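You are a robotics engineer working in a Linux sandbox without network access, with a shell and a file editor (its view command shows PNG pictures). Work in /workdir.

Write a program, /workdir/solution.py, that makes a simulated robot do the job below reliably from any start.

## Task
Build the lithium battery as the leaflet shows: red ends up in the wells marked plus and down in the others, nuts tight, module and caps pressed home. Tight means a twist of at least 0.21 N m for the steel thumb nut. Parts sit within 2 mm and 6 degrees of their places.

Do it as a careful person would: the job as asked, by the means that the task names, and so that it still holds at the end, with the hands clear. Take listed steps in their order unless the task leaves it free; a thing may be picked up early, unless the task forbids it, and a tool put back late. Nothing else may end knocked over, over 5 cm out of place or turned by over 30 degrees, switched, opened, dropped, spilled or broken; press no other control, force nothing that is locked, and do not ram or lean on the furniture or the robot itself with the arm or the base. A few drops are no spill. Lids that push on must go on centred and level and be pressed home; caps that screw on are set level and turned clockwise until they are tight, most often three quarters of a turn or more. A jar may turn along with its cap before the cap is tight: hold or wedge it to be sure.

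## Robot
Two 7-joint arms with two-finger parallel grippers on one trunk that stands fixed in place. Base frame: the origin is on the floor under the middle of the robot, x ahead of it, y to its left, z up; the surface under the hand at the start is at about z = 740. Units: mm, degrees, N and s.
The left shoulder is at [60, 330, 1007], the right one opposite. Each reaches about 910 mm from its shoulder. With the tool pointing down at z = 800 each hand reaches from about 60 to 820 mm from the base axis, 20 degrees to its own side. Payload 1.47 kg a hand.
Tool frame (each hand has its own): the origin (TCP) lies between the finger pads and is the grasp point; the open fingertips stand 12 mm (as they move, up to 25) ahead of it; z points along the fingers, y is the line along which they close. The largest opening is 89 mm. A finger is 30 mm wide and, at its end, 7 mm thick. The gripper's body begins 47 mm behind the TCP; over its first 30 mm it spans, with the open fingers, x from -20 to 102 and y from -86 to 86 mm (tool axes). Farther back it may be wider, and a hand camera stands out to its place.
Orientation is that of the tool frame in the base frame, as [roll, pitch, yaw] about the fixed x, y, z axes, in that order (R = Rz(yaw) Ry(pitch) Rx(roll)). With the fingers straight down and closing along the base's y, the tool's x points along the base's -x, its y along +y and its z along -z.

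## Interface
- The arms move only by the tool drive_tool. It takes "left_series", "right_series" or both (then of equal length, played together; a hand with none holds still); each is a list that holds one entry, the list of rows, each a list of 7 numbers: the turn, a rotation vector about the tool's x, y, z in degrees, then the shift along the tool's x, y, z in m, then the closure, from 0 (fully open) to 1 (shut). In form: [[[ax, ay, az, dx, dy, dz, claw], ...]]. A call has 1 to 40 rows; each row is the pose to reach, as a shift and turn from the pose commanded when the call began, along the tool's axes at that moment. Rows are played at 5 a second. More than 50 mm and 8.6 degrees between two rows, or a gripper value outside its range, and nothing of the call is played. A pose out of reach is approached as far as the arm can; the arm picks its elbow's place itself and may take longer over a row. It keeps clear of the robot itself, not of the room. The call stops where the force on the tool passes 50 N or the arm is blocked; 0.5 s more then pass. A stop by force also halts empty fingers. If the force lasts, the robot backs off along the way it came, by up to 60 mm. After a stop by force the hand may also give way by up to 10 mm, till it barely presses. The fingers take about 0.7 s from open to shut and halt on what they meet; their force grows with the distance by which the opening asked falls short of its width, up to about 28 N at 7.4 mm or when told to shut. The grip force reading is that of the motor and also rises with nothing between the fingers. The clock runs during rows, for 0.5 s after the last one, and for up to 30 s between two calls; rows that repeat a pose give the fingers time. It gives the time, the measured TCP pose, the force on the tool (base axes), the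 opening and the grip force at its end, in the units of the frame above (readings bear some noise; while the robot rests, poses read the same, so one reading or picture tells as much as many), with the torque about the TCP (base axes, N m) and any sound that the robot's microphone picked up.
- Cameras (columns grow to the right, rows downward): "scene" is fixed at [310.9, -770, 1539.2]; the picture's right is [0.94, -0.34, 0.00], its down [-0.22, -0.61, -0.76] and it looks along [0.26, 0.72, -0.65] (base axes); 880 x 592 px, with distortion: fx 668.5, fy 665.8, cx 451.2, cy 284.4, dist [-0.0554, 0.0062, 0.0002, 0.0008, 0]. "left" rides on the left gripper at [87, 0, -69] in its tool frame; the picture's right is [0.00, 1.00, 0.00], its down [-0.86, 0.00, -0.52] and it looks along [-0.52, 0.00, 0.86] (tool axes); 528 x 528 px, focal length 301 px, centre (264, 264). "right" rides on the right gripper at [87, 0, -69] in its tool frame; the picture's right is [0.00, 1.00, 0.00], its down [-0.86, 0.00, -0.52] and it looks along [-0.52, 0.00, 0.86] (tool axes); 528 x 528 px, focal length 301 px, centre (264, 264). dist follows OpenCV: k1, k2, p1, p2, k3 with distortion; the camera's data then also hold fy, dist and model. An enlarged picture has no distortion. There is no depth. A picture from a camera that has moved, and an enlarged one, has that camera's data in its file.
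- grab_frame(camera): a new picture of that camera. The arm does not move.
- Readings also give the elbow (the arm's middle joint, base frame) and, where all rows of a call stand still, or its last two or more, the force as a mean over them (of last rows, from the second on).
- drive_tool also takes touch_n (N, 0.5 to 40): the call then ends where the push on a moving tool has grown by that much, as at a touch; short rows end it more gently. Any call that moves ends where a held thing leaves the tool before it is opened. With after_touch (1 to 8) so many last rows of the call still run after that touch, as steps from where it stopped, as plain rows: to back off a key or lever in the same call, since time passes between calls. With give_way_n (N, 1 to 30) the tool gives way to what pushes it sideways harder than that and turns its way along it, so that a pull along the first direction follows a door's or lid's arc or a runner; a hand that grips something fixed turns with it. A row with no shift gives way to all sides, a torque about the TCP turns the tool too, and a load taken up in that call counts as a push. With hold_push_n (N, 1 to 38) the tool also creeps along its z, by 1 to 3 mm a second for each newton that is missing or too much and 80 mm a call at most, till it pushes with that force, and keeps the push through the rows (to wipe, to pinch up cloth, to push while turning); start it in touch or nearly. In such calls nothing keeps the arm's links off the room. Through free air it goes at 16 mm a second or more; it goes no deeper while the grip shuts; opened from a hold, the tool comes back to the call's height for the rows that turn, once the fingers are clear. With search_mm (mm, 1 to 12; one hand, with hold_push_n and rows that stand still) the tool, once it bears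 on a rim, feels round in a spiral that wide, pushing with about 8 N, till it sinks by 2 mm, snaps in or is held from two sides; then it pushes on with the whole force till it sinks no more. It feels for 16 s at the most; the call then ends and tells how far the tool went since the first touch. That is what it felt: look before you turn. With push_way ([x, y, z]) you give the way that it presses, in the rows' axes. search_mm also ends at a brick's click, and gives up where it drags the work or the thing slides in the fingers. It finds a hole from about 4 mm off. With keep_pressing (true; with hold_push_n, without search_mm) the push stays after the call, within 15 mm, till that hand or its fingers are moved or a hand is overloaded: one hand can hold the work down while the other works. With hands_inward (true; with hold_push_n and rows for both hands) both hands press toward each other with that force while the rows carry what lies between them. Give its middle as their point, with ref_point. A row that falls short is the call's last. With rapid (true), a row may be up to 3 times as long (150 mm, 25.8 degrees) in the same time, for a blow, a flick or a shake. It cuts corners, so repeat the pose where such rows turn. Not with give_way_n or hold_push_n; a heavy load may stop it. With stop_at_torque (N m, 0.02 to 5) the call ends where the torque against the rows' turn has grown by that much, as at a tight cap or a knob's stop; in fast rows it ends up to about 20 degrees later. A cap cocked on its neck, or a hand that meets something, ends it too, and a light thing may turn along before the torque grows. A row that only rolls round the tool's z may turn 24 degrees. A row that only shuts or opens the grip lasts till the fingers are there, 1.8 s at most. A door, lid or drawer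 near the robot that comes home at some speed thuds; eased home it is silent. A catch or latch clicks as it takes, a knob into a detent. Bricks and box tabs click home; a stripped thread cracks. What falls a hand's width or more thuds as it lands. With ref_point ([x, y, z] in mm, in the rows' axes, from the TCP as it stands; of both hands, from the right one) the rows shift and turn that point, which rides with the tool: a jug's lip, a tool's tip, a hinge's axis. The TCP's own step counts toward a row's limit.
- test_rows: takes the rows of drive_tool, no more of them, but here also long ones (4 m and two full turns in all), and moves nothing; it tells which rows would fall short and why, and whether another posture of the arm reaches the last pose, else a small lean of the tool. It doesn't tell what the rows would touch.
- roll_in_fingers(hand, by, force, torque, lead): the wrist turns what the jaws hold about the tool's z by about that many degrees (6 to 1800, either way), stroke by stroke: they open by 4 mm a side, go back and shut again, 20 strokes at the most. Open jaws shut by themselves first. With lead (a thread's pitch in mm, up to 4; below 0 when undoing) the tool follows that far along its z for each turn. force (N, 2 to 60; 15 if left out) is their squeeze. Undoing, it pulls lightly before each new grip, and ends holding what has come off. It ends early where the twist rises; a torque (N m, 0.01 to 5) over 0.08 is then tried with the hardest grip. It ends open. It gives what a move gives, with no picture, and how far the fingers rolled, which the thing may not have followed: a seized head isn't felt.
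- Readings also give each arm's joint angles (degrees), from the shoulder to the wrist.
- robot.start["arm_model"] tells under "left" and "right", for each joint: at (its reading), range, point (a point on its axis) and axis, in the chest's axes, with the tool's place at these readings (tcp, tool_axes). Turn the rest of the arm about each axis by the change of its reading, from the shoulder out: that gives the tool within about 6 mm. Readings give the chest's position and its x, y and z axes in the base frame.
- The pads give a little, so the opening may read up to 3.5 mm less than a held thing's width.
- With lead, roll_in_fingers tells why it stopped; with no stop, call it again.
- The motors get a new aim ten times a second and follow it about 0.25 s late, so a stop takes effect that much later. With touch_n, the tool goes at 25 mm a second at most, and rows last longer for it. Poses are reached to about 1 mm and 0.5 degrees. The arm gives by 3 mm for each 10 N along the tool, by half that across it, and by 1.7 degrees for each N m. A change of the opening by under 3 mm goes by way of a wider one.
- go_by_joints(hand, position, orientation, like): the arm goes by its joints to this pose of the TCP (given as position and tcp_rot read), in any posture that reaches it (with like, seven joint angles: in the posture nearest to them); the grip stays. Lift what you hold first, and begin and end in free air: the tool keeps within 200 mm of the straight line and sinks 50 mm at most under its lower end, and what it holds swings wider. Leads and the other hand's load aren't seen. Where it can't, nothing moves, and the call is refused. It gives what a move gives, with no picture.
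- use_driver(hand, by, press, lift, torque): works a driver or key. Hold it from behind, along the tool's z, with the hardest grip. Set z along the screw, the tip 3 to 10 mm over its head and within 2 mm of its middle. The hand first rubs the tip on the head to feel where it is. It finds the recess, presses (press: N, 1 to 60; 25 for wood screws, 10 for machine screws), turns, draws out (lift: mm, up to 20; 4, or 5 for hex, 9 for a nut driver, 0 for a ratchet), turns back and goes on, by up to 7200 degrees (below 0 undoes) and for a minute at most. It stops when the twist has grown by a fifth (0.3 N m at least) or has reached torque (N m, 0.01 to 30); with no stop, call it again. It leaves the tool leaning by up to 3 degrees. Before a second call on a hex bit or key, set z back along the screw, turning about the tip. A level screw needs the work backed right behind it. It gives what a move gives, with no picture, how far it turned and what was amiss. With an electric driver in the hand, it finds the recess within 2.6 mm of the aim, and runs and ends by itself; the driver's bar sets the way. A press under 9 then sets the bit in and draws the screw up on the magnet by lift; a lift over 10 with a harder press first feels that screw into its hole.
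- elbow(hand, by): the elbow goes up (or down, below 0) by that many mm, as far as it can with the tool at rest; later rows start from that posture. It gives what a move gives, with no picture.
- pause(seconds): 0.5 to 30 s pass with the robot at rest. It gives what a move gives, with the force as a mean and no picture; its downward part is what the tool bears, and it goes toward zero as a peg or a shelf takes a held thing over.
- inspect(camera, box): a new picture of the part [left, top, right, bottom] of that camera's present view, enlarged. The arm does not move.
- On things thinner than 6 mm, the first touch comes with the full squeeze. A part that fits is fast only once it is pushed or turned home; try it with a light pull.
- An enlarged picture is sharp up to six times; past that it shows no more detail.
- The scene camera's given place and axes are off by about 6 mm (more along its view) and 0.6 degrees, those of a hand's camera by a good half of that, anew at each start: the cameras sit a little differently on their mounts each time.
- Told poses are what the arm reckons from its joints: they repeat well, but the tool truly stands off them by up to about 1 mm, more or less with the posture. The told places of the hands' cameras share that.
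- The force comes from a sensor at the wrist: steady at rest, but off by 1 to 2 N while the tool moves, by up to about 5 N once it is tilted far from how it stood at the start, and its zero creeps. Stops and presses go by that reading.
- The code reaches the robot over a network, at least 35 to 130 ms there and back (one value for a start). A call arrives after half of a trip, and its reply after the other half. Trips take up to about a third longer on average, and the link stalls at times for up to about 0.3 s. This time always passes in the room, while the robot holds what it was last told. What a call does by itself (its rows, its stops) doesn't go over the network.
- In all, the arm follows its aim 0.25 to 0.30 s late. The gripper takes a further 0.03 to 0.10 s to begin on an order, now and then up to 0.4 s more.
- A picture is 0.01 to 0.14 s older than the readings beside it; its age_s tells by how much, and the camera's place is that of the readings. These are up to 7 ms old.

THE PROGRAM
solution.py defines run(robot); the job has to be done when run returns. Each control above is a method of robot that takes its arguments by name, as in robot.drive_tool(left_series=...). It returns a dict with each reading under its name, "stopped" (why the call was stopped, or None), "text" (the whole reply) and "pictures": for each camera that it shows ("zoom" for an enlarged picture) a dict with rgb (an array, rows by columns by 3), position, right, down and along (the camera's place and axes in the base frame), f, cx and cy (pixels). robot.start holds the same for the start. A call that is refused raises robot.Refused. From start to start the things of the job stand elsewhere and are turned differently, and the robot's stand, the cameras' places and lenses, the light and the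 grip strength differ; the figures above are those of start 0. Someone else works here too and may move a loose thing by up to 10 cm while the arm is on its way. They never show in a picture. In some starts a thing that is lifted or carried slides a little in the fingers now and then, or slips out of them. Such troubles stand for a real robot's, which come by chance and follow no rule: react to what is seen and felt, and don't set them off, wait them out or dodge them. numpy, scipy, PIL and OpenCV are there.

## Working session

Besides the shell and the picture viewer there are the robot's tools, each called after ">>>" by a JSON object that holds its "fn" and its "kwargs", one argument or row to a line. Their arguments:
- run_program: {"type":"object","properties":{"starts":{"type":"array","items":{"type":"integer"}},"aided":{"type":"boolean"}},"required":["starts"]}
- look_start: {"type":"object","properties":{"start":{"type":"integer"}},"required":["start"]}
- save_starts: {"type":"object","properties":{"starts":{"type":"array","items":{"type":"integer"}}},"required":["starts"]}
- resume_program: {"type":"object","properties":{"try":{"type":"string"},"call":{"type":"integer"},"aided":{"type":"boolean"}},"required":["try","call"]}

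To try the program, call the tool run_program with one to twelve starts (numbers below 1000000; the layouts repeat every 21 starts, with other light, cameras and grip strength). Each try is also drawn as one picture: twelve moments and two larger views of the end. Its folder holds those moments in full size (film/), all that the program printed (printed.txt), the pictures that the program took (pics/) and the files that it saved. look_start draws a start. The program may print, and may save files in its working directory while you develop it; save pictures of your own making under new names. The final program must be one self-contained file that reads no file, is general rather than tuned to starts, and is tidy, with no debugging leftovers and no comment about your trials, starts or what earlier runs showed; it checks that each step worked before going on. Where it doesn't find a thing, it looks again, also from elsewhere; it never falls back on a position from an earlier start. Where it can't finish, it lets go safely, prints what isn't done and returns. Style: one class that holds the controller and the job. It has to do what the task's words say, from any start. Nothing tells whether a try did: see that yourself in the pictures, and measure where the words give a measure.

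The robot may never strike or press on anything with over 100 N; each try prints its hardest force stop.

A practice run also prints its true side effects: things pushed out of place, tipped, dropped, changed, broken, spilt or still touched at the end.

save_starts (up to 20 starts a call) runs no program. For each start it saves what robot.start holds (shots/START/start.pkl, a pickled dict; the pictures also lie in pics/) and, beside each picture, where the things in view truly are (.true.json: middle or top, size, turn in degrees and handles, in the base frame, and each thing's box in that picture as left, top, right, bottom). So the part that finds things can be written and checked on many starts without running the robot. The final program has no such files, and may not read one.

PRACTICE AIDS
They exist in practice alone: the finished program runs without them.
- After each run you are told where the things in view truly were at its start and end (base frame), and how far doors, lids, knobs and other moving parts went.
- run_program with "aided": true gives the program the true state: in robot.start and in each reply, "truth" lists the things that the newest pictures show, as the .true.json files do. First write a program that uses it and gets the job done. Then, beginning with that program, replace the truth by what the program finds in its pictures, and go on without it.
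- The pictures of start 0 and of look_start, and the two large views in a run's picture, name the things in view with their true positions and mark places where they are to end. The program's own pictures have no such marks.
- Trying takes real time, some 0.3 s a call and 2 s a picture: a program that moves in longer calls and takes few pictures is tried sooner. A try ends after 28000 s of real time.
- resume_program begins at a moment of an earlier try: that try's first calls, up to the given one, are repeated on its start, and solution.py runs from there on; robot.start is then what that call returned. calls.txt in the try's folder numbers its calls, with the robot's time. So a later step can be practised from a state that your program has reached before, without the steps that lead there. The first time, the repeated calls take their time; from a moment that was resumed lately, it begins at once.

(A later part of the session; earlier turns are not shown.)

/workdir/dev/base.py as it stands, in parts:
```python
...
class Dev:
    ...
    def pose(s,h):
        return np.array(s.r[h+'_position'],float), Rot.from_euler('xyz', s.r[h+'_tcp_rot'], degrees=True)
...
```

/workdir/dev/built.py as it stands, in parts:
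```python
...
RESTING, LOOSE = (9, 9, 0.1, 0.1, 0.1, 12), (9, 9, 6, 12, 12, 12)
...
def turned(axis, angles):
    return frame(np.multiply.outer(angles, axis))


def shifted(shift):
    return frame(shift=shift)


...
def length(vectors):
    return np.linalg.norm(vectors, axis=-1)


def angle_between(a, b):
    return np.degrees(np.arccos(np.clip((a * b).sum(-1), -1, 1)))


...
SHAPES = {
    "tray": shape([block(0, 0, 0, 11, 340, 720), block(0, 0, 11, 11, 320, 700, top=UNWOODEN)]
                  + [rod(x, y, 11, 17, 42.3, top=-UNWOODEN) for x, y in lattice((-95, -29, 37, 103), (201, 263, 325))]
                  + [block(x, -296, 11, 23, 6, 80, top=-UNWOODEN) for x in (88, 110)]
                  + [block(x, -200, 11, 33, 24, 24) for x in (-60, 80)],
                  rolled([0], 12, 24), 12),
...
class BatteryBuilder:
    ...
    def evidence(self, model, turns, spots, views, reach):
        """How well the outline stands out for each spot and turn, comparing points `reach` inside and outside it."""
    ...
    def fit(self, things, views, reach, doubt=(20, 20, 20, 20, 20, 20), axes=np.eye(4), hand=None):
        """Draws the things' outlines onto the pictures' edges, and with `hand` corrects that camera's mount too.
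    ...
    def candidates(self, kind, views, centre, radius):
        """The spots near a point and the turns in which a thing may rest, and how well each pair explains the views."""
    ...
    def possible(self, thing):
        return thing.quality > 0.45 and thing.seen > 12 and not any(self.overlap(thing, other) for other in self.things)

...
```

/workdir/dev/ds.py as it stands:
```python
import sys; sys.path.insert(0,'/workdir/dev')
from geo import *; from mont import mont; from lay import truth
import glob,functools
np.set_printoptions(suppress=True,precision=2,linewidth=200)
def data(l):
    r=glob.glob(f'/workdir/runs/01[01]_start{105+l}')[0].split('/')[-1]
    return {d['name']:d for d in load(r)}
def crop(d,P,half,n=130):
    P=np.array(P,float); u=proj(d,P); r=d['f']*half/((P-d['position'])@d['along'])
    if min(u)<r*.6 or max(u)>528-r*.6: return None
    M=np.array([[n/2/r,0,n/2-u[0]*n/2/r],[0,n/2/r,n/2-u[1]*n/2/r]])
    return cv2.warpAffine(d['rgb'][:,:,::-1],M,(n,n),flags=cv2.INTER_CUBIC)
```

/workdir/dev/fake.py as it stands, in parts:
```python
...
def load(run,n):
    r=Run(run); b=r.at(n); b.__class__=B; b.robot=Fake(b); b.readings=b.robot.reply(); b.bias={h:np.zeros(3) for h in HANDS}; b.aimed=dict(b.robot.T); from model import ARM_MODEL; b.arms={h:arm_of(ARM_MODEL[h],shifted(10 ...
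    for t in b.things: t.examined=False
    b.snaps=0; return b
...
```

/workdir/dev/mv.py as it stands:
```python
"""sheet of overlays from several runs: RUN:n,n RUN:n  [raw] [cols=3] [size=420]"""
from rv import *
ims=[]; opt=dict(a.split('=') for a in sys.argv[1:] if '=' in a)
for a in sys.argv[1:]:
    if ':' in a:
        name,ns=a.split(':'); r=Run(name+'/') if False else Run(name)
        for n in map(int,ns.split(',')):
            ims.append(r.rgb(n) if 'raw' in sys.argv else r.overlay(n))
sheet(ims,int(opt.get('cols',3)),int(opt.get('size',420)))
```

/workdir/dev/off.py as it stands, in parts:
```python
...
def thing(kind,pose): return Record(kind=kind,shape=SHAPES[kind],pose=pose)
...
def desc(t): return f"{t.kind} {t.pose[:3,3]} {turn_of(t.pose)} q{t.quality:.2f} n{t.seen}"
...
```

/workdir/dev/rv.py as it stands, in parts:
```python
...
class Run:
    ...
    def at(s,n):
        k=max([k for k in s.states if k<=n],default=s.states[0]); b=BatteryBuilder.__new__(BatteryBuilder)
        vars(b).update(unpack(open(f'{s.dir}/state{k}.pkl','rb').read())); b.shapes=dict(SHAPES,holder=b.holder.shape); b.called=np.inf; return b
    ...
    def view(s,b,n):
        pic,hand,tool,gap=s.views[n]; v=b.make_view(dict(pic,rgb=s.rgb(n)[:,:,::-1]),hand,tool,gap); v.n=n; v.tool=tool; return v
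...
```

```bash
cd /workdir; for s in 5 6 18; do echo "--- $s"; sed -n '/== bring nut call 7/,/== recover/p' runs/023_start$s/trace.txt | grep -vE "go_by" | cut -c1-200 | head -20; grep "search nut" runs/023_start$s/trace.txt | cut -c1-220 | head -12; done; echo; grep -E "search black|RECOVER|follow black" runs/023_start2/trace.txt | cut -c1-200; sed -n '/^PLAN black/,/== recover/p' runs/023_start2/trace.txt | cut -c1-220 | head -30
```

```text
--- 5
== bring nut call 76 t146 done 0
    search nut v[79, 82] 0.8s: [ 464.9 -295.1  762. ] [ 0.   0.  -5.2] q1.00 n114
EXAMINED nut [ 464.9 -295.1  762. ] t0 q1.00
    search nut v[85, 88] 1.0s: [ 558.5 -420.1  752.6] [-88.5  13.6 139. ] q0.60 n121
    search nut v[85, 88, 91] 2.3s: 
!! RECOVER the nut is not where it was
== recover call 97 t179 done 0
    search nut v[34, 35, 36] 18.2s: [ 464.8 -295.5  762. ] [ -0.    0.  -15.7] q0.94 n289; [ 564.4 -400.3  764.5] [ 69.3  69.2 -69.3] q0.59 n343
    search nut v[79, 82] 0.8s: [ 464.9 -295.1  762. ] [ 0.   0.  -5.2] q1.00 n114
    search nut v[85, 88] 1.0s: [ 558.5 -420.1  752.6] [-88.5  13.6 139. ] q0.60 n121
    search nut v[85, 88, 91] 2.3s: 
    search nut v[100, 101, 102] 15.1s: [ 565.9 -411.1  752.6] [ 50.8  50.4 -79.7] q0.63 n357
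    search nut v[132, 135] 1.3s: [ 553. -420.  751.] [ -24.6 -178.3   -0. ] q0.49 n138
    search nut v[132, 135, 138] 2.4s: [ 553.5 -421.2  752.6] [-15.4  63.7  24.2] q0.49 n316
    search nut v[147, 148, 149] 15.4s: [ 563.4 -400.2  764.5] [ 69.5  69.2 -69.5] q0.60 n340
    search nut v[179, 182] 0.9s: [ 552.8 -418.6  751. ] [-24.6 178.3  -0. ] q0.46 n140
    search nut v[179, 182, 185] 2.4s: [ 554.2 -420.1  753.5] [-17.3  88.8  17.3] q0.49 n331
    search nut v[194, 195, 196] 17.9s: [ 563.  -411.   752.6] [ 51.3  50.1 -80.4] q0.64 n307
    search nut v[226, 229] 1.3s: [ 555.7 -417.5  753.5] [ 69.8  68.9 -69.8] q0.91 n132
--- 6
== bring nut call 75 t141 done 0
    search nut v[78, 81] 0.8s: [ 625.1 -234.4  762. ] [-0.   0.  15.7] q0.92 n114
EXAMINED nut [ 625.1 -234.4  762. ] t0 q0.92
    search nut v[84, 87] 1.3s: [ 267.  -232.4  752.6] [ 27.6  60.9 -43.3] q0.50 n126
    search nut v[84, 87, 90] 2.2s: [ 262.2 -234.7  753.5] [-0.5 90.   0.5] q0.48 n329
!! RECOVER the nut is not where it was
== recover call 96 t174 done 0
    search nut v[34, 35, 36] 17.9s: [ 625.5 -234.6  762. ] [ 0.   0.  -5.2] q0.90 n272; [ 268.5 -238.6  752.6] [  93.     6.5 -146. ] q0.68 n355
    search nut v[78, 81] 0.8s: [ 625.1 -234.4  762. ] [-0.   0.  15.7] q0.92 n114
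    search nut v[84, 87] 1.3s: [ 267.  -232.4  752.6] [ 27.6  60.9 -43.3] q0.50 n126
    search nut v[84, 87, 90] 2.2s: [ 262.2 -234.7  753.5] [-0.5 90.   0.5] q0.48 n329
    search nut v[99, 100, 101] 15.8s: [ 280.7 -234.4  752.6] [  95.6    2.  -150.1] q0.69 n277
    search nut v[131, 134] 1.2s: [ 262.3 -234.9  753.5] [-0.4 90.   0.4] q0.53 n128
    search nut v[131, 134, 137] 2.1s: 
    search nut v[146, 147, 148] 16.4s: [ 268.3 -238.4  752.6] [  93.     6.6 -145.9] q0.69 n366
    search nut v[178, 181] 1.1s: [ 267.3 -239.6  751. ] [  8.2 179.8   0. ] q0.45 n142
    search nut v[178, 181, 184] 2.3s: [ 262.1 -234.8  753.5] [-0.7 90.   0.7] q0.46 n329
    search nut v[193, 194, 195] 18.3s: [ 268.  -233.5  752.6] [  96.4    0.5 -151.3] q0.66 n408
    search nut v[226, 229] 1.7s: [ 262.4 -234.9  753.5] [-0.2 90.   0.2] q0.55 n128
--- 18
== bring nut call 75 t145 done 0
    search nut v[78, 81] 0.8s: [ 707.7 -191.1  751. ] [0. 0. 0.] q0.94 n113
EXAMINED nut [ 707.7 -191.1  751. ] t0 q0.94
    search nut v[84, 87] 1.2s: [ 512.3 -372.8  751. ] [  8.2 179.8  -0. ] q0.46 n138
    search nut v[84, 87, 90] 2.1s: 
!! RECOVER the nut is not where it was
== recover call 96 t180 done 0
    search nut v[34, 35, 36] 17.8s: [ 707.6 -191.2  751. ] [-0.  -0.  10.5] q0.86 n301; [ 521.6 -360.5  752.6] [ 50.4  50.6 -79.1] q0.61 n399
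    search nut v[78, 81] 0.8s: [ 707.7 -191.1  751. ] [0. 0. 0.] q0.94 n113
    search nut v[84, 87] 1.2s: [ 512.3 -372.8  751. ] [  8.2 179.8  -0. ] q0.46 n138
    search nut v[84, 87, 90] 2.1s: 
    search nut v[99, 100, 101] 15.0s: [ 521.2 -360.1  752.6] [ 49.5  51.2 -77.7] q0.59 n373
    search nut v[131, 134] 1.0s: [ 511.1 -373.3  751. ] [-24.6 178.3  -0. ] q0.47 n139
    search nut v[131, 134, 137] 2.3s: 
    search nut v[146, 147, 148] 15.3s: [ 515.6 -350.   764.5] [ 70.2  68.7 -70.2] q0.57 n404
    search nut v[178, 181] 1.1s: [ 518.  -369.7  752.6] [-90.3  10.9 141.8] q0.56 n119
    search nut v[178, 181, 184] 1.9s: 
    search nut v[193, 194, 195] 17.8s: [ 522.4 -361.1  749.2] [ 54.7  54.9 -77.9] q0.66 n409
    search nut v[226, 229] 1.0s: [ 511.2 -371.9  751. ] [-16.4 179.2  -0. ] q0.49 n139

    search black cap v[34, 35, 36] 4.8s: [ 624.7 -201.4  761. ] [ 0.  -0.   6.5] q1.00 n137
    search black cap v[189, 192] 0.4s: [ 625.2 -200.7  760.6] [ -20.5 -178.8    0. ] q0.73 n74
    follow black cap True q1.00 n38 d[ 0.3 -0.1 -0. ] r[-0.  0.  0.] at [ 625.1 -200.8  760.8] v[196, 197]
    follow black cap None q1.00 n16 d[0. 0. 0.] r[0. 0. 0.] at [ 625.1 -200.8  760.8] v[200]
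!! RECOVER the black cap slipped out of the fingers
    search black cap v[208, 209, 210] 5.9s: [490.  235.1 755.9] [-63.8  79.   57.4] q0.73 n62
    follow black cap False q0.33 n40 d[0. 0. 0.] r[0. 0. 0.] at [341.6   5.2 775.5] v[236, 237]
    follow black cap False q0.25 n40 d[0. 0. 0.] r[0. 0. 0.] at [341.5   4.9 775.3] v[240, 241]
    follow black cap False q0.22 n40 d[0. 0. 0.] r[0. 0. 0.] at [340.5   5.8 775.5] v[244, 245]
    follow black cap True q0.55 n40 d[ 2.9  3.6 -0.9] r[-0.6 -0.2  0. ] at [343.4   9.4 774.6] v[244, 245]
    search black cap v[248, 251] 0.6s: [492.1 232.  760.7] [ 37.4  84.2 -37.4] q0.50 n40
    search black cap v[248, 251, 254] 1.4s: 
!! RECOVER the black cap is not where it was
    search black cap v[263, 264, 265] 8.6s: [293.7 169.6 760.7] [ 32.1  85.8 -32.1] q0.62 n76
    search black cap v[292, 295] 0.3s: 
    search black cap v[292, 295, 298] 1.0s: 
!! RECOVER the black cap is not where it was
    search black cap v[307, 308, 309] 8.4s: [389.  119.  760.7] [-12.1  89.4  12.1] q0.60 n113
    search black cap v[336, 339] 0.4s: 
    search black cap v[336, 339, 342] 1.0s: 
!! RECOVER the black cap is not where it was
    search black cap v[351, 352, 353] 8.7s: [292.2 168.2 760.7] [ 36.2  84.6 -36.2] q0.62 n80
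    search black cap v[380, 383] 0.2s: 
    search black cap v[380, 383, 386] 0.8s: 
!! RECOVER the black cap is not where it was
    search black cap v[395, 396, 397] 4.7s: [ 629.2 -456.6  749.7] [-83.6  58.8  83.6] q0.76 n30
PLAN black cap right final=True cost0.6 [ 625. -201.  761.]->[340.   4. 775.] lean 0/0 w19.7 grip[ 0. -0. 22.] 0.9s
  #193 t312 r drive1 [ 660.6 -224.   906.1] g29.9 F[0.2 0.  0.1] Mz0.01   
  #194 t313 r go_by [ 625.4 -201.3  917.6] g29.9 F[ 0.1 -0.1 -0.1] Mz0.01   
    follow black cap True q1.00 n38 d[ 0.3 -0.1 -0. ] r[-0.  0.  0.] at [ 625.1 -200.8  760.8] v[196, 197]
  #198 t316 r drive3 [ 625.9 -201.   805.4] g29.9 F[-0.3  0.   0. ] Mz0.00   
    follow black cap None q1.00 n16 d[0. 0. 0.] r[0. 0. 0.] at [ 625.1 -200.8  760.8] v[200]
  #201 t319 r drive6 [ 625.3 -201.2  783.5] g29.9 F[0.1 0.  0. ] Mz0.00 {'touch_n': 4}  
  #202 t320 r drive1 [ 625.3 -201.3  783.4] g20.2 F[-0.1 -0.2 -0.1] Mz0.01   
  #203 t322 r drive4 [ 624.6 -202.   917.7] g20.2 F[-0.2 -0.2 -0.3] Mz0.00   
  #204 go_by_joints TROUBLE the black cap slipped out of the fingers :: heard: thud
!! RECOVER the black cap slipped out of the fingers
== recover call 204 t324 done 4
```

```bash
cd /workdir; cat dev/off.py | head -80; python3 - <<'E'
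import json
for s in (2,5,6,14,18):
    import glob
    f=glob.glob(f'shots/{s}/**/*scene*.true.json',recursive=True)[0]
    d=json.load(open(f))
    for t in (d if isinstance(d,list) else d.get('things',d)):
        if 'nut' in str(t).lower(): print(s,t)
E
```

```text
"""offline harness"""
import sys; sys.path.insert(0,'/workdir/dev')
from ds import *
import time
src=''.join(open(f).read() for f in sorted(glob.glob('/workdir/src/*.py')))
open('/workdir/dev/built.py','w').write(src)
from built import *
def toolof(d):
    p,r=d['tcp'][d['hand']]; F=np.eye(4); F[:3,:3]=Rotation.from_euler('xyz',r,degrees=True).as_matrix(); F[:3,3]=p; return F
def bare():
    b=BatteryBuilder.__new__(BatteryBuilder); b.mount={h:np.eye(4) for h in HANDS}; b.things=[]; b.shapes=dict(SHAPES); b.called=np.inf; return b
def mk(b,d,gap=88.8):
    v=b.make_view(d,d['hand'],toolof(d),gap); v.name=d['name']; return v
def thing(kind,pose): return Record(kind=kind,shape=SHAPES[kind],pose=pose)
def show(b,v,things,gamma=.7):
    im=(255*(np.clip(np.nan_to_num(np.exp(v.image)-10,nan=90),0,255)/255)**gamma).astype('B')[:,:,::-1].copy()
    for t in things:
        m=b.unhidden(t,v,b.things)
        if not m.any(): continue
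        P,O,off,st,px=b.match_edges(t,v,.8,m)
        uv=b.pixels(v,placed(inverse(b.camera(v)),P)); ok=st*(abs(off)<.45+1.2*px)>.5
        for u,o in zip(uv,ok): cv2.circle(im,tuple((u*16).astype(int).tolist()),20,(0,255,0) if o else (255,0,255),-1,cv2.LINE_AA,4)
    return im
def desc(t): return f"{t.kind} {t.pose[:3,3]} {turn_of(t.pose)} q{t.quality:.2f} n{t.seen}"
def rigid(F): return np.r_[F[:3,3],turn_of(F)]
2 {'name': 'steel thumb nut', 'centre': [417.0, -461.0, 752.0], 'size': [28.0, 28.0, 22.0], 'yaw': 163.0, 'tilt': 64, 'foot_top_z': [730.0, 775.0], 'box': [650, 261, 667, 277]}
2 {'name': 'steel thumb nut', 'centre': [612.0, -467.0, 751.0], 'size': [28.0, 28.0, 22.0], 'yaw': 137.0, 'tilt': 0, 'foot_top_z': [740.0, 762.0], 'box': [619, 185, 634, 199]}
5 {'name': 'steel thumb nut', 'centre': [465.0, -294.0, 762.0], 'size': [28.0, 28.0, 22.0], 'yaw': 26.0, 'tilt': 0, 'foot_top_z': [751.0, 773.0], 'box': [586, 408, 604, 427]}
5 {'name': 'steel thumb nut', 'centre': [556.0, -416.0, 754.0], 'size': [28.0, 28.0, 22.0], 'yaw': 179.0, 'tilt': 90, 'foot_top_z': [734.0, 773.0], 'box': [678, 441, 697, 460]}
6 {'name': 'steel thumb nut', 'centre': [273.0, -236.0, 754.0], 'size': [28.0, 28.0, 22.0], 'yaw': 91.0, 'tilt': 90, 'foot_top_z': [736.0, 771.0], 'box': [357, 373, 370, 388]}
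6 {'name': 'steel thumb nut', 'centre': [625.0, -235.0, 762.0], 'size': [28.0, 28.0, 22.0], 'yaw': -38.0, 'tilt': 0, 'foot_top_z': [751.0, 773.0], 'box': [515, 330, 529, 344]}
14 {'name': 'steel thumb nut', 'centre': [591.0, -78.0, 753.0], 'size': [28.0, 28.0, 22.0], 'yaw': -71.0, 'tilt': 70, 'foot_top_z': [730.0, 775.0], 'box': [517, 284, 535, 302]}
14 {'name': 'steel thumb nut', 'centre': [394.0, -417.0, 754.0], 'size': [28.0, 28.0, 22.0], 'yaw': -179.0, 'tilt': 90, 'foot_top_z': [736.0, 771.0], 'box': [528, 491, 552, 516]}
18 {'name': 'steel thumb nut', 'centre': [515.0, -366.0, 754.0], 'size': [28.0, 28.0, 22.0], 'yaw': -179.0, 'tilt': 90, 'foot_top_z': [734.0, 773.0], 'box': [559, 485, 584, 510]}
18 {'name': 'steel thumb nut', 'centre': [708.0, -190.0, 751.0], 'size': [28.0, 28.0, 22.0], 'yaw': 25.0, 'tilt': 0, 'foot_top_z': [740.0, 762.0], 'box': [601, 333, 621, 353]}
```

```bash
cd /workdir/dev; python3 mv.py 023_5:85,88,91,226,229 023_6:84,87,90 023_18:84,87,90 raw cols=4 size=330; python3 - <<'E'
from rv import *
r=Run('023_14'); print([n for n in r.views if 75<n<100])
E
```

```text
[78, 81, 84, 87, 90, 93, 96]
```

View /workdir/view/a.png

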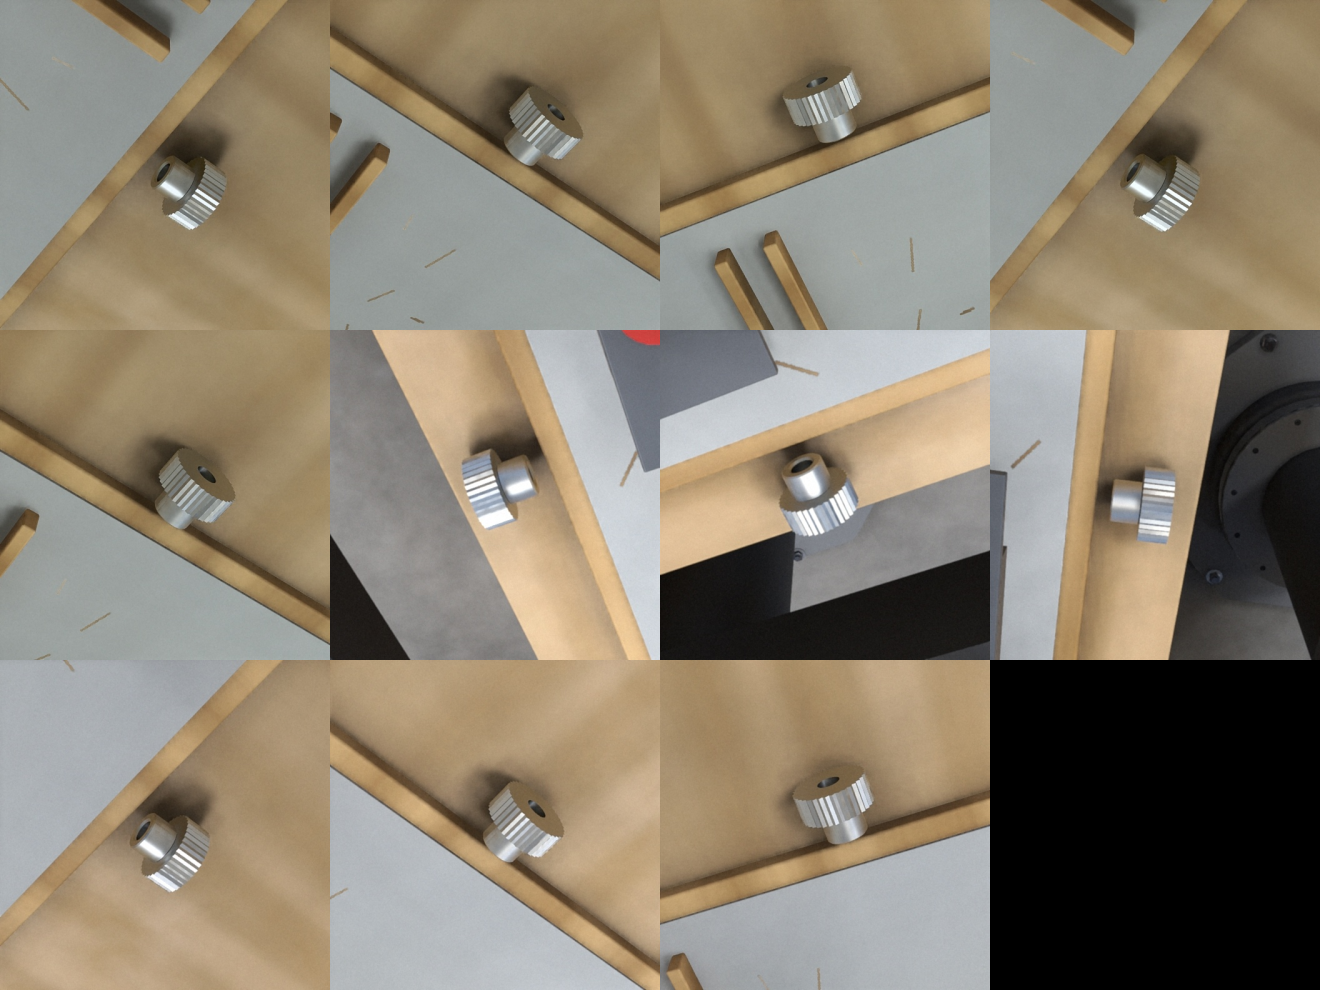

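```bash
cd /workdir/dev; cat > w1.py <<'E'
from rv import *
cases=[('023_5',76,[85,88],(564.4,-400.3),(555.7,-417.3,753.5),(0,1)),('023_5',97,[132,135],(565.9,-411.1),(555.7,-417.3,753.5),(0,1)),
('023_6',75,[84,87],(268.5,-238.6),(273,-236.5,753.5),(1,0)),('023_18',75,[84,87],(521.6,-360.5),(515,-367,753.5),(0,1))]
for name,st,ns,place,true,ax in cases:
    r=Run(name); b=r.at(st); vs=[r.view(b,n) for n in ns]
    b.things=[t for t in b.things if not(t.kind=='nut' and length(t.pose[:2,3]-place)<30)]
    best=None
    for yaw in range(0,360,30):
        t=thing('nut',shifted(true)@turned(Z,yaw)@turned(Y,90)); b.fit([t],vs,3,RESTING)
        if best is None or t.quality>best.quality: best=t
    print(name,desc(best),best.pose[:3,2], 'possible',b.possible(best))
    spots,turns,sc=b.candidates('nut',vs,np.array(place),20)
    d=length(spots[:,:2]-best.pose[:2,3]); a=angle_between(turns[:,:3,2],best.pose[:3,2])
    m=(d[:,None]<3.5)&(a[None]<20)
    print(' spots',len(spots),'max',sc.max().round(2),'true',sc[m].max(initial=0).round(2),'rank',(sc>sc[m].max(initial=0)).sum(), 'near',d.min().round(1))
    for reach in (1,1.5,2,2.8):
        ev=b.evidence(SHAPES['nut'],turns,spots,vs,reach); print('  reach',reach,ev.max().round(2),ev[m].max(initial=0).round(2),(ev>ev[m].max(initial=0)).sum())
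E
python3 w1.py
```

```text
023_5 nut [ 555.68 -417.25  753.51] [ 69.97  68.83 -69.97] q0.87 n132 [-0.02 -1.    0.  ] possible True
 spots 108 max 1.02 true 0.69 rank 369 near 1.2
  reach 1 0.37 0.37 0
  reach 1.5 0.43 0.43 0
  reach 2 0.46 0.46 0
  reach 2.8 0.47 0.47 0
023_5 nut [ 555.76 -417.42  753.51] [ 69.89  68.89 -69.89] q0.92 n132 [-0.01 -1.    0.  ] possible True
 spots 120 max 1.05 true 0.7 rank 315 near 2.5
  reach 1 0.3 0.24 104
  reach 1.5 0.37 0.31 67
  reach 2 0.39 0.38 4
  reach 2.8 0.45 0.44 5
023_6 nut [ 272.84 -234.77  753.52] [-127.11    0.36  127.12] q0.86 n134 [-1.    0.01  0.  ] possible True
 spots 120 max 1.0 true 0.75 rank 192 near 0.4
  reach 1 0.43 0.43 0
  reach 1.5 0.47 0.47 0
  reach 2 0.47 0.47 0
  reach 2.8 0.49 0.48 2
023_18 nut [ 514.99 -366.96  753.52] [ 68.16  70.   -68.16] q0.78 n132 [ 0.03 -1.    0.  ] possible True
 spots 121 max 1.01 true 0.66 rank 362 near 2.1
  reach 1 0.28 0.23 178
  reach 1.5 0.35 0.32 24
  reach 2 0.39 0.37 23
  reach 2.8 0.45 0.42 17
```

```bash
cd /workdir/dev; cat u7.py; echo ------; cat u8.py; echo ------; cat t5.py; echo -----; cat t10.py; cat ed.py; ls /workdir/runs | tr '\n' ' '
```

```text
"""redo the first survey's searches of batch 021 offline"""
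from rv import *
for s in map(int,sys.argv[1:]):
    r=Run(f'021_{s}'); b=r.at(0); ns=[n for n in sorted(r.views) if 33<=n<=60]; views=[r.view(b,n) for n in ns]; old=list(b.things); out=[]
    b.things=[t for t in old if t.kind in ('holder','lid')]; middle=b.holder.pose[:3,3]-55*X
    pol=b.polish; log=[]
    def polish(*a): t=pol(*a); log.append(t); return t
    b.polish=polish
    for kind,count in COUNTS.items():
        if kind in ('holder','lid'): continue
        offset, radius = {"tray": (-20, 130), "leaflet": (240, (90, 350))}.get(kind, (0, (270, 500)))
        log.clear(); t0=time.time(); F=b.search(kind,views,(middle+offset*X)[:2],radius,count); dt=time.time()-t0
        ref=[np.array(t['centre']) for t in truth(s) if kind in t['name'].split()[-1]] if kind in ('nut','cell','divider') else [t.pose[:3,3] for t in old if t.kind==kind]
        e=[min([length(f.pose[:3,3]-p) for p in ref],default=-1) for f in F]
        junk=[t.quality for t in log if all(length(t.pose[:3,3]-f.pose[:3,3])>t.shape.size for f in F)]
        out.append(f"{kind[:3]} {dt:.0f}s {len(F)}/{len(log)} q{min([f.quality for f in F],default=0):.2f} j{max(junk,default=0):.2f}"+(f" E{max(e):.0f}" if e and max(e)>4 else ''))
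    print(s,'|'.join(out),flush=True)
------
"""top trials for a kind"""
from rv import *
ims=[]
for s in map(int,sys.argv[2:]):
    kind=sys.argv[1]; r=Run(f'021_{s}'); b=r.at(0); ns=[n for n in sorted(r.views) if 33<=n<=60]; views=[r.view(b,n) for n in ns]; old=list(b.things); order=list(COUNTS)
    b.things=[t for t in old if order.index(t.kind)<order.index(kind)]; middle=b.holder.pose[:3,3]-55*X; base=list(b.things)
    pol=b.polish; log=[]
    def polish(*a): t=pol(*a); log.append(t); return t
    b.polish=polish
    F=b.search(kind,views,middle[:2],(270,500),COUNTS[kind]); top=[]
    for t in sorted(log,key=lambda t:-t.quality*t.seen/(t.seen+20)):
        if all(length(t.pose[:3,3]-u.pose[:3,3])>20 for u in top) and len(top)<5: top.append(t)
    print(s,' | '.join(f"{t.pose[:3,3].round()} t{angle_between(t.pose[:3,2],Z):.0f} q{t.quality:.2f} n{t.seen}{' OV'*any(b.overlap(t,u) for u in base)}{' *'*any(t is f for f in F)}" for t in top), [ (np.round(t['centre']).tolist(),t['tilt']) for t in truth(s) if kind in t['name']])
    for t in top:
        best=max(views,key=lambda v:b.unhidden(t,v,base).sum()*v.f**.3); uv=b.pixels(best,placed(inverse(b.camera(best)),t.pose[:3,3]))
        b.things=base; im=np.pad(show(b,best,[t]),((60,60),(60,60),(0,0))); x,y=np.clip(uv.astype(int),0,527)+60; ims.append(im[y-50:y+50,x-50:x+50])
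    ims+=[0*ims[0]]*(5-len(top))
sheet(ims,5,200,sys.argv[1][:3])
------
from tune import *
def nice(t):
    P=t.pose; return f"{t.kind[:3]}({P[0,3]:.0f},{P[1,3]:.0f},{P[2,3]-740:.0f}) t{angle_between(P[:3,2],Z):.0f} q{t.quality:.1f}"
def survey(l):
    b=restore(l); D=data(l); T=b.of_kind('tray')[0]; out=[]
    VL=[mk(b,D[n]) for n in D if n.startswith('left_zone')]
    VR=[mk(b,D[n]) for n in D if n.startswith('right_zone') and n!='right_zone1_full']
    tm=[]
    for kind,V,c,r,n in (('divider',VR,(10,-200),110,1),('cell',VL+VR,(20,200),(290,330),12),('module',VR,(20,-200),(290,330),1),('red cap',VR,(20,-200),(290,330),1),('black cap',VR,(20,-200),(290,330),1),('nut',VR,(20,-200),(290,330),2)):
        t0=time.time(); F=b.search(kind,V,placed(T.pose,np.r_[c,0.])[:2],r,n); tm.append(time.time()-t0)
        tr=[t for t in truth(l) if kind in t['name'].split()[-1]]
        if kind=='cell':
            bad=[]
            for t in tr:
                e=[length(f.pose[:3,3]-t['centre'])+abs(angle_between(f.pose[:3,2],Z)-t['tilt'])/5 for f in F]
                if min(e)>4: bad.append((t['tilt'],round(float(min(e)),1)))
            out.append(f"cells {len(F)} minq {min(f.quality for f in F):.2f} {bad or ''}")
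        else:
            for f in F: out.append(f'd{f.quality:.1f}' if kind=='divider' else nice(f)+(' e%.1f/%.0f'%min((length(f.pose[:3,3]-t['centre']),t['tilt']) for t in tr) if tr else ''))
            if len(F)<n: out.append('MISSING '+kind)
    print(l,np.array(tm).round(0),' | '.join(out),flush=True)
    pickle.dump([(t.kind,t.pose) for t in b.things],open(f'/workdir/dev/sv{l}.pkl','wb'))
    return b,D
if __name__=='__main__':
    for l in map(int,sys.argv[1:]): survey(l)
-----
from t8 import *
from model import ARM_MODEL
import os
FAST=os.environ.get('FAST')
def ready(l):
    b=surveyed(l); b.arms={h:arm_of(ARM_MODEL[h],shifted(1007.1*Z)) for h in HANDS}; b.failures=[]; b.working='left'
    b.walls=b.of_kind('tray')[0].pose[:2,3]+(430,575); return b
def sim(l,verbose=False):
    b=ready(l); H=b.of_kind('holder')[0]; out=[]; T0=time.time(); n=0
    seats=SEATS; pend=True
    for kind,seat in seats:
        goal=raised(H.pose@seat,6*(kind=='divider')); s=[]
        if kind=='cell':
            F=Record(kind='holder',pose=H.pose,shape=joined(SHAPES['holder'],SHAPES['lid'],shifted(71*Z)))
            for t in [t for t in b.things if t.kind in ('nut','module','red cap','black cap') and not hasattr(t,'ok')]:
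                fut=b.efforts(t.kind,t.pose,relief_of([F]+[u for u in b.things if u is not t and u.kind not in ('cell','lid','divider')]))[0].min()
                if fut<4: t.ok=1; continue
                try: m=b.plan([t],H.pose@dict(SEATS)[t.kind],ahead=[F]); t.pose=m.end; out.append(f'EARLY {t.kind} {fut:.1f} {m.cost:.1f}')
                except Trouble: out.append('later')
        for k in range(6):
            C=b.of_kind(kind); t0=time.time()
            if not C: m=Record(thing=None); break
            if kind=='cell' and FAST: m=Record(thing=C[0]); break
            try: m=b.plan(C,goal,[(20*((t.pose[2,2]*goal[2,2]<.9) if goal[2,2]<0 else t.pose[2,2]<-.9)+3*(abs(placed(inverse(H.pose),t.pose[:3,3])[:2])>(170,200)).any())*(kind=='cell') for t in C])
            except Trouble as e: s.append('NOWAY'); m=Record(thing=C[0]); break
            b.working=m.hand; n+=1; A,B=m.start@m.grip,m.end@m.grip
            hold=[c for w in PINCHES[kind] for g,c in zip(w.grips,w.costs) if g is m.grip or np.array_equal(g,m.grip)][0]
            s.append(f"{m.hand[0]}{angle_between(A[:3,2],-Z):.0f}/{angle_between(B[:3,2],-Z):.0f}"+(f"w{m.way.width:.0f}" if len(PINCHES[kind])>1 and m.way is not PINCHES[kind][0] else '')+(f"h{hold:.1f}" if hold>.7 else '')+(f"[{time.time()-t0:.0f}s]" if time.time()-t0>3 else ''))
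            if verbose: print(kind,s[-1],m.start[:3,3],m.end[:3,3],m.cost,postures(b.arms[m.hand],A),postures(b.arms[m.hand],B))
            if m.final: break
            m.thing.pose=m.end
        b.things=[t for t in b.things if t is not m.thing]; H.shape=joined(H.shape,SHAPES[kind],seat)
        if s not in (['l0/0'],['r0/0'],[]): out.append((kind[:3]+':')*(kind!='cell')+'>'.join(s))
    print(l,H.pose[:2,3].round(),n,'moves %.0fs'%(time.time()-T0),' '.join(out),flush=True)
if __name__=='__main__':
    for l in map(int,sys.argv[1:]): sim(l,len(sys.argv)==2)
import glob
def rep(old,new,count=1):
    hits=[f for f in sorted(glob.glob('/workdir/src/*.py')) if old in open(f).read()]
    assert len(hits)==1 and (open(hits[0]).read().count(old)==count),(hits,old[:80])
    s=open(hits[0]).read(); open(hits[0],'w').write(s.replace(old,new))
def method(name,new):
    """replace a whole method (with decorator) by new text"""
    import re
    for f in sorted(glob.glob('/workdir/src/*.py')):
        s=open(f).read()
        m=re.search(r'(    @staticmethod\n)?    def %s\(.*?(?=\n\n    def |\n\n    @|\n\n    # ---|\n\n\ndef |\n*\Z)'%name,s,re.S)
        if m: open(f,'w').write(s[:m.start()]+new.strip('\n')+s[m.end():] if new else s[:m.start()]+s[m.end():].lstrip('\n')); return
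    raise KeyError(name)
003_start2 004_start0 005_start0 006_start1 007_start16 008_start17 008_start7 009_start17 009_start18 009_start19 009_start5 009_start6 009_start7 010_start105 010_start106 010_start107 010_start108 010_start109 010_start110 010_start111 010_start112 010_start113 010_start114 010_start115 010_start116 011_start117 011_start118 011_start119 011_start120 011_start121 011_start122 011_start123 011_start124 011_start125 012_start16 013_start16 014_start16 015_start16 016_start16 017_start16 018_start16 019_start16 020_start16 021_start0 021_start1 021_start10 021_start12 021_start13 021_start16 021_start19 021_start2 021_start4 021_start5 021_start6 021_start9 022_start19 023_start0 023_start11 023_start12 023_start13 023_start14 023_start17 023_start18 023_start2 023_start3 023_start5 023_start6 023_start7 
```

```bash
cd /workdir; ls runs/023_start2 | grep -v "^v[0-9]" | tr '\n' ' '; ls runs/023_start2/film; cat runs/023_start2/printed.txt; ls runs/023_start2/pics | head -5; ls runs/023_start2/pics | wc -l; tail -5 runs/023_start2/calls.txt
```

```text
calls.txt film film.png fits.pkl pics printed.txt solution.py state109.pkl state153.pkl state186.pkl state204.pkl state260.pkl state304.pkl state348.pkl state392.pkl state422.pkl state75.pkl trace.txt 00_0s.png
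01_22s.png
02_49s.png
03_71s.png
04_99s.png
05_138s.png
06_188s.png
07_239s.png
08_297s.png
09_371s.png
10_478s.png
11_578s.png
Trouble: the black cap slipped out of the fingers
Trouble: the black cap is not where it was
Trouble: the black cap is not where it was
Trouble: the black cap is not where it was
Trouble: the black cap is not where it was
Stopped, as a step failed again and again.  Not done: black cap (1 x), red cap (1 x)
000_left.json
000_left.png
000_right.json
000_right.png
000_scene.json
392
418 568.3 s inspect
419 568.4 s inspect
420 568.5 s inspect
421 568.6 s inspect
422 578.2 s go_by_joints
```

View /workdir/runs/023_start2/film.png

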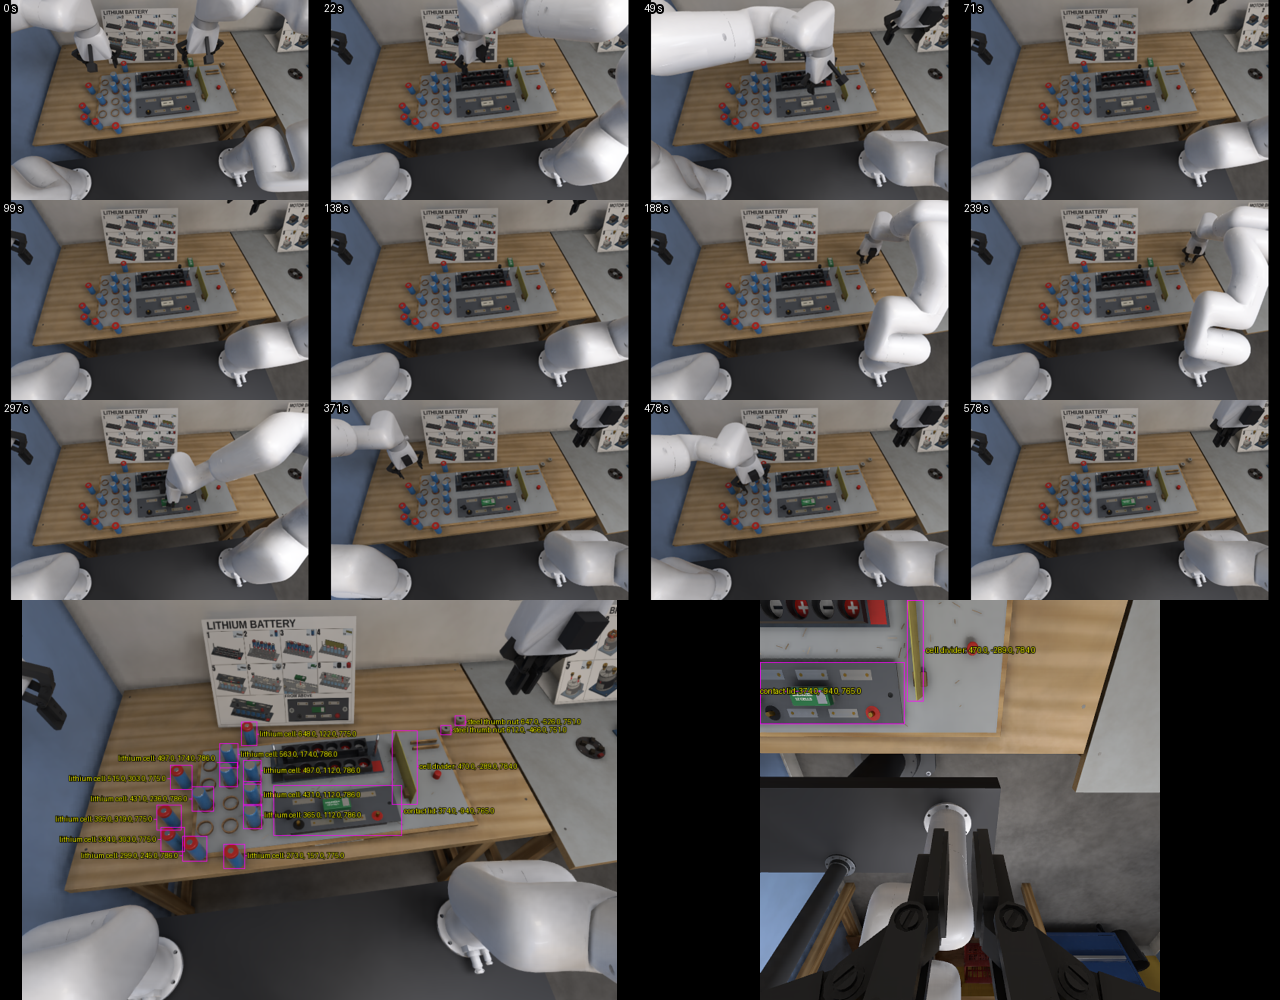

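```bash
cd /workdir/dev; python3 - <<'E'
from rv import *
r=Run('023_2'); print([n for n in r.views if 204<n<236])
E
sed -n '/== recover call 204/,/survey/p' ../runs/023_start2/trace.txt | cut -c1-150 | head -30; python3 mv.py 023_2:208,209,210,211,212,214 raw cols=3 size=440
```

```text
[208, 209, 210, 211, 212, 215, 216, 217, 218, 219, 223, 224, 225, 226, 227, 230, 231, 232, 233, 234]
== recover call 204 t324 done 4
  #205 t325 r drive1 [340.6   4.2 917.9] g11.9 F[ 0.2  0.  -0.1] Mz-0.01   
  #206 t328 r go_by [ 627.1 -308.9 1146.3] g11.9 F[ 0.3 -0.2 -0.3] Mz0.00   
  #213 t333 r go_by [ 491.1 -342.4 1176.6] g11.9 F[ 0.2 -0.1 -0.3] Mz0.00   
  #220 t338 r go_by [ 339.5 -362.5 1170.2] g11.9 F[ 0.2  0.  -0.2] Mz0.00   
  #221 t340 l go_by [ 575.2   91.1 1161.2] g88.9 F[ 0.  -0.3  0. ] Mz0.01   
  #228 t345 l go_by [ 476.   105.5 1176.9] g88.9 F[-0.2 -0.2  0.2] Mz-0.01   
    follow cell True q0.76 n456 d[ 3.  -3.6 -0. ] r[-0.  0. -0.] at [365.4 112.5 785.8] v[208, 209, 210]
    follow cell True q0.89 n327 d[ 1.5  6.  -0. ] r[ 0.   0.  -0.1] at [431.5 236.6 785.8] v[208, 209, 210]
    follow cell True q0.84 n316 d[ 2.7 -1.4 -0. ] r[0. 0. 0.] at [299.7 245.4 786. ] v[208, 209, 210]
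    follow holder True q0.83 n2372 d[ 0.5  0.5 -0.1] r[ 0.  -0.  -0.5] at [374.  -93.9 750.9] v[208, 209, 210]
    search black cap v[208, 209, 210] 5.9s: [490.  235.1 755.9] [-63.8  79.   57.4] q0.73 n62
survey {}[ WARN:0@0.554] global loadsave.cpp:275 findDecoder imread_('/workdir/runs/023_start2/v214.jpg'): can't open/read file: check file path/integrity
Traceback (most recent call last):
  File "/workdir/dev/mv.py", line 9, in <module>
    sheet(ims,int(opt.get('cols',3)),int(opt.get('size',420)))
    ~~~~~^^^^^^^^^^^^^^^^^^^^^^^^^^^^^^^^^^^^^^^^^^^^^^^^^^^^^
  File "/workdir/dev/rv.py", line 32, in sheet
    ims=[cv2.resize(i,(size,size),interpolation=cv2.INTER_AREA) if size else i for i in ims]; cv2.imwrite(f'/workdir/view/{name}.png',mont(ims,cols))
         ~~~~~~~~~~^^^^^^^^^^^^^^^^^^^^^^^^^^^^^^^^^^^^^^^^^^^^
cv2.error: OpenCV(4.12.0) /io/opencv/modules/imgproc/src/resize.cpp:4208: error: (-215:Assertion failed) !ssize.empty() in function 'resize'
```

View /workdir/view/a.png

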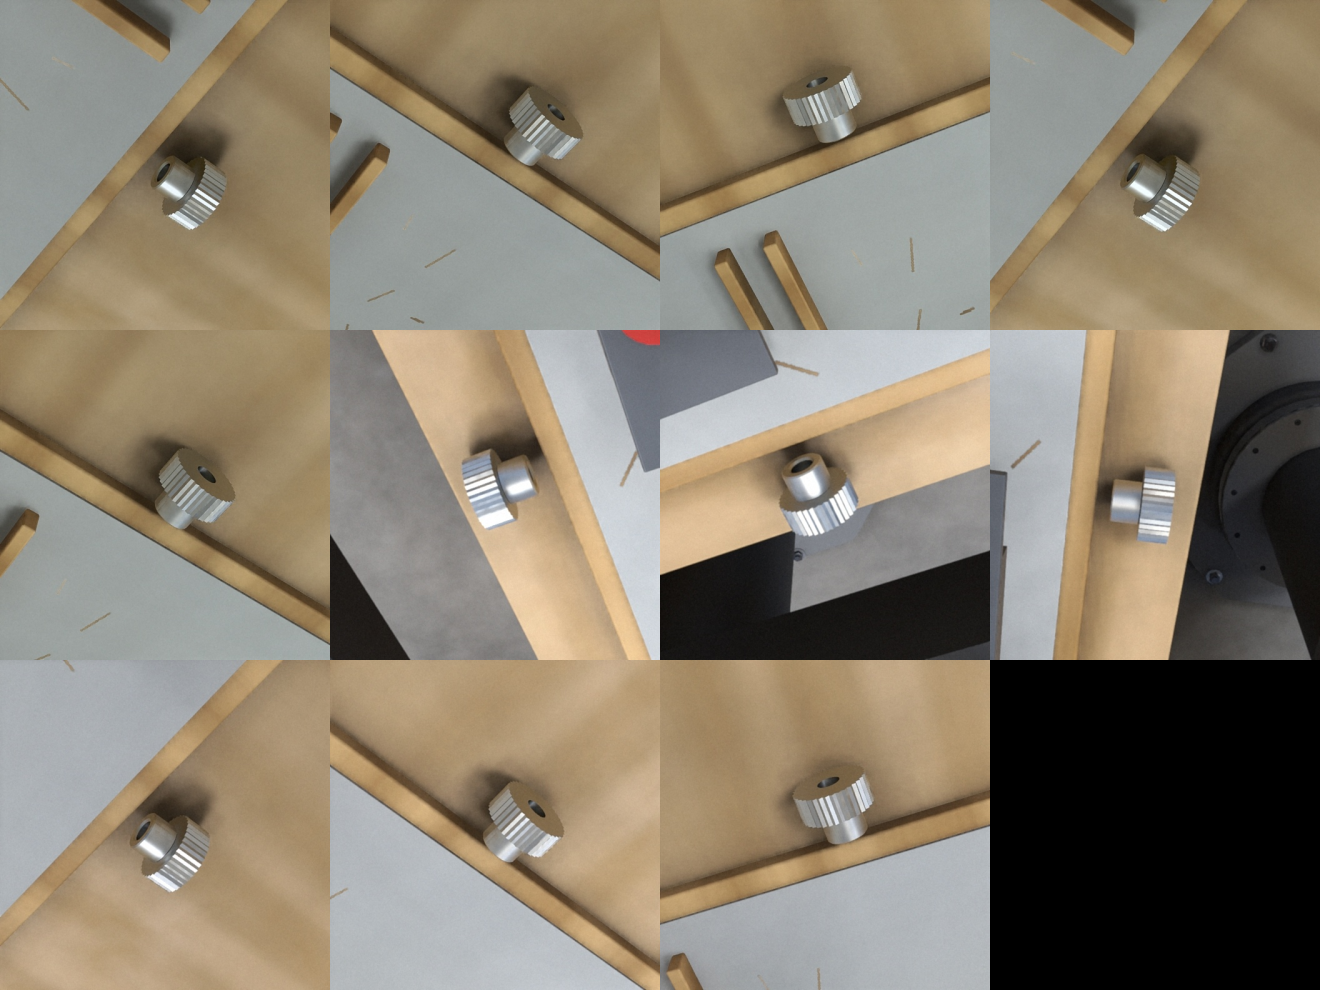

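```bash
cd /workdir/dev; python3 mv.py 023_2:208,215,223,230,196,200 raw cols=3 size=500
```

```text
(no output)
```

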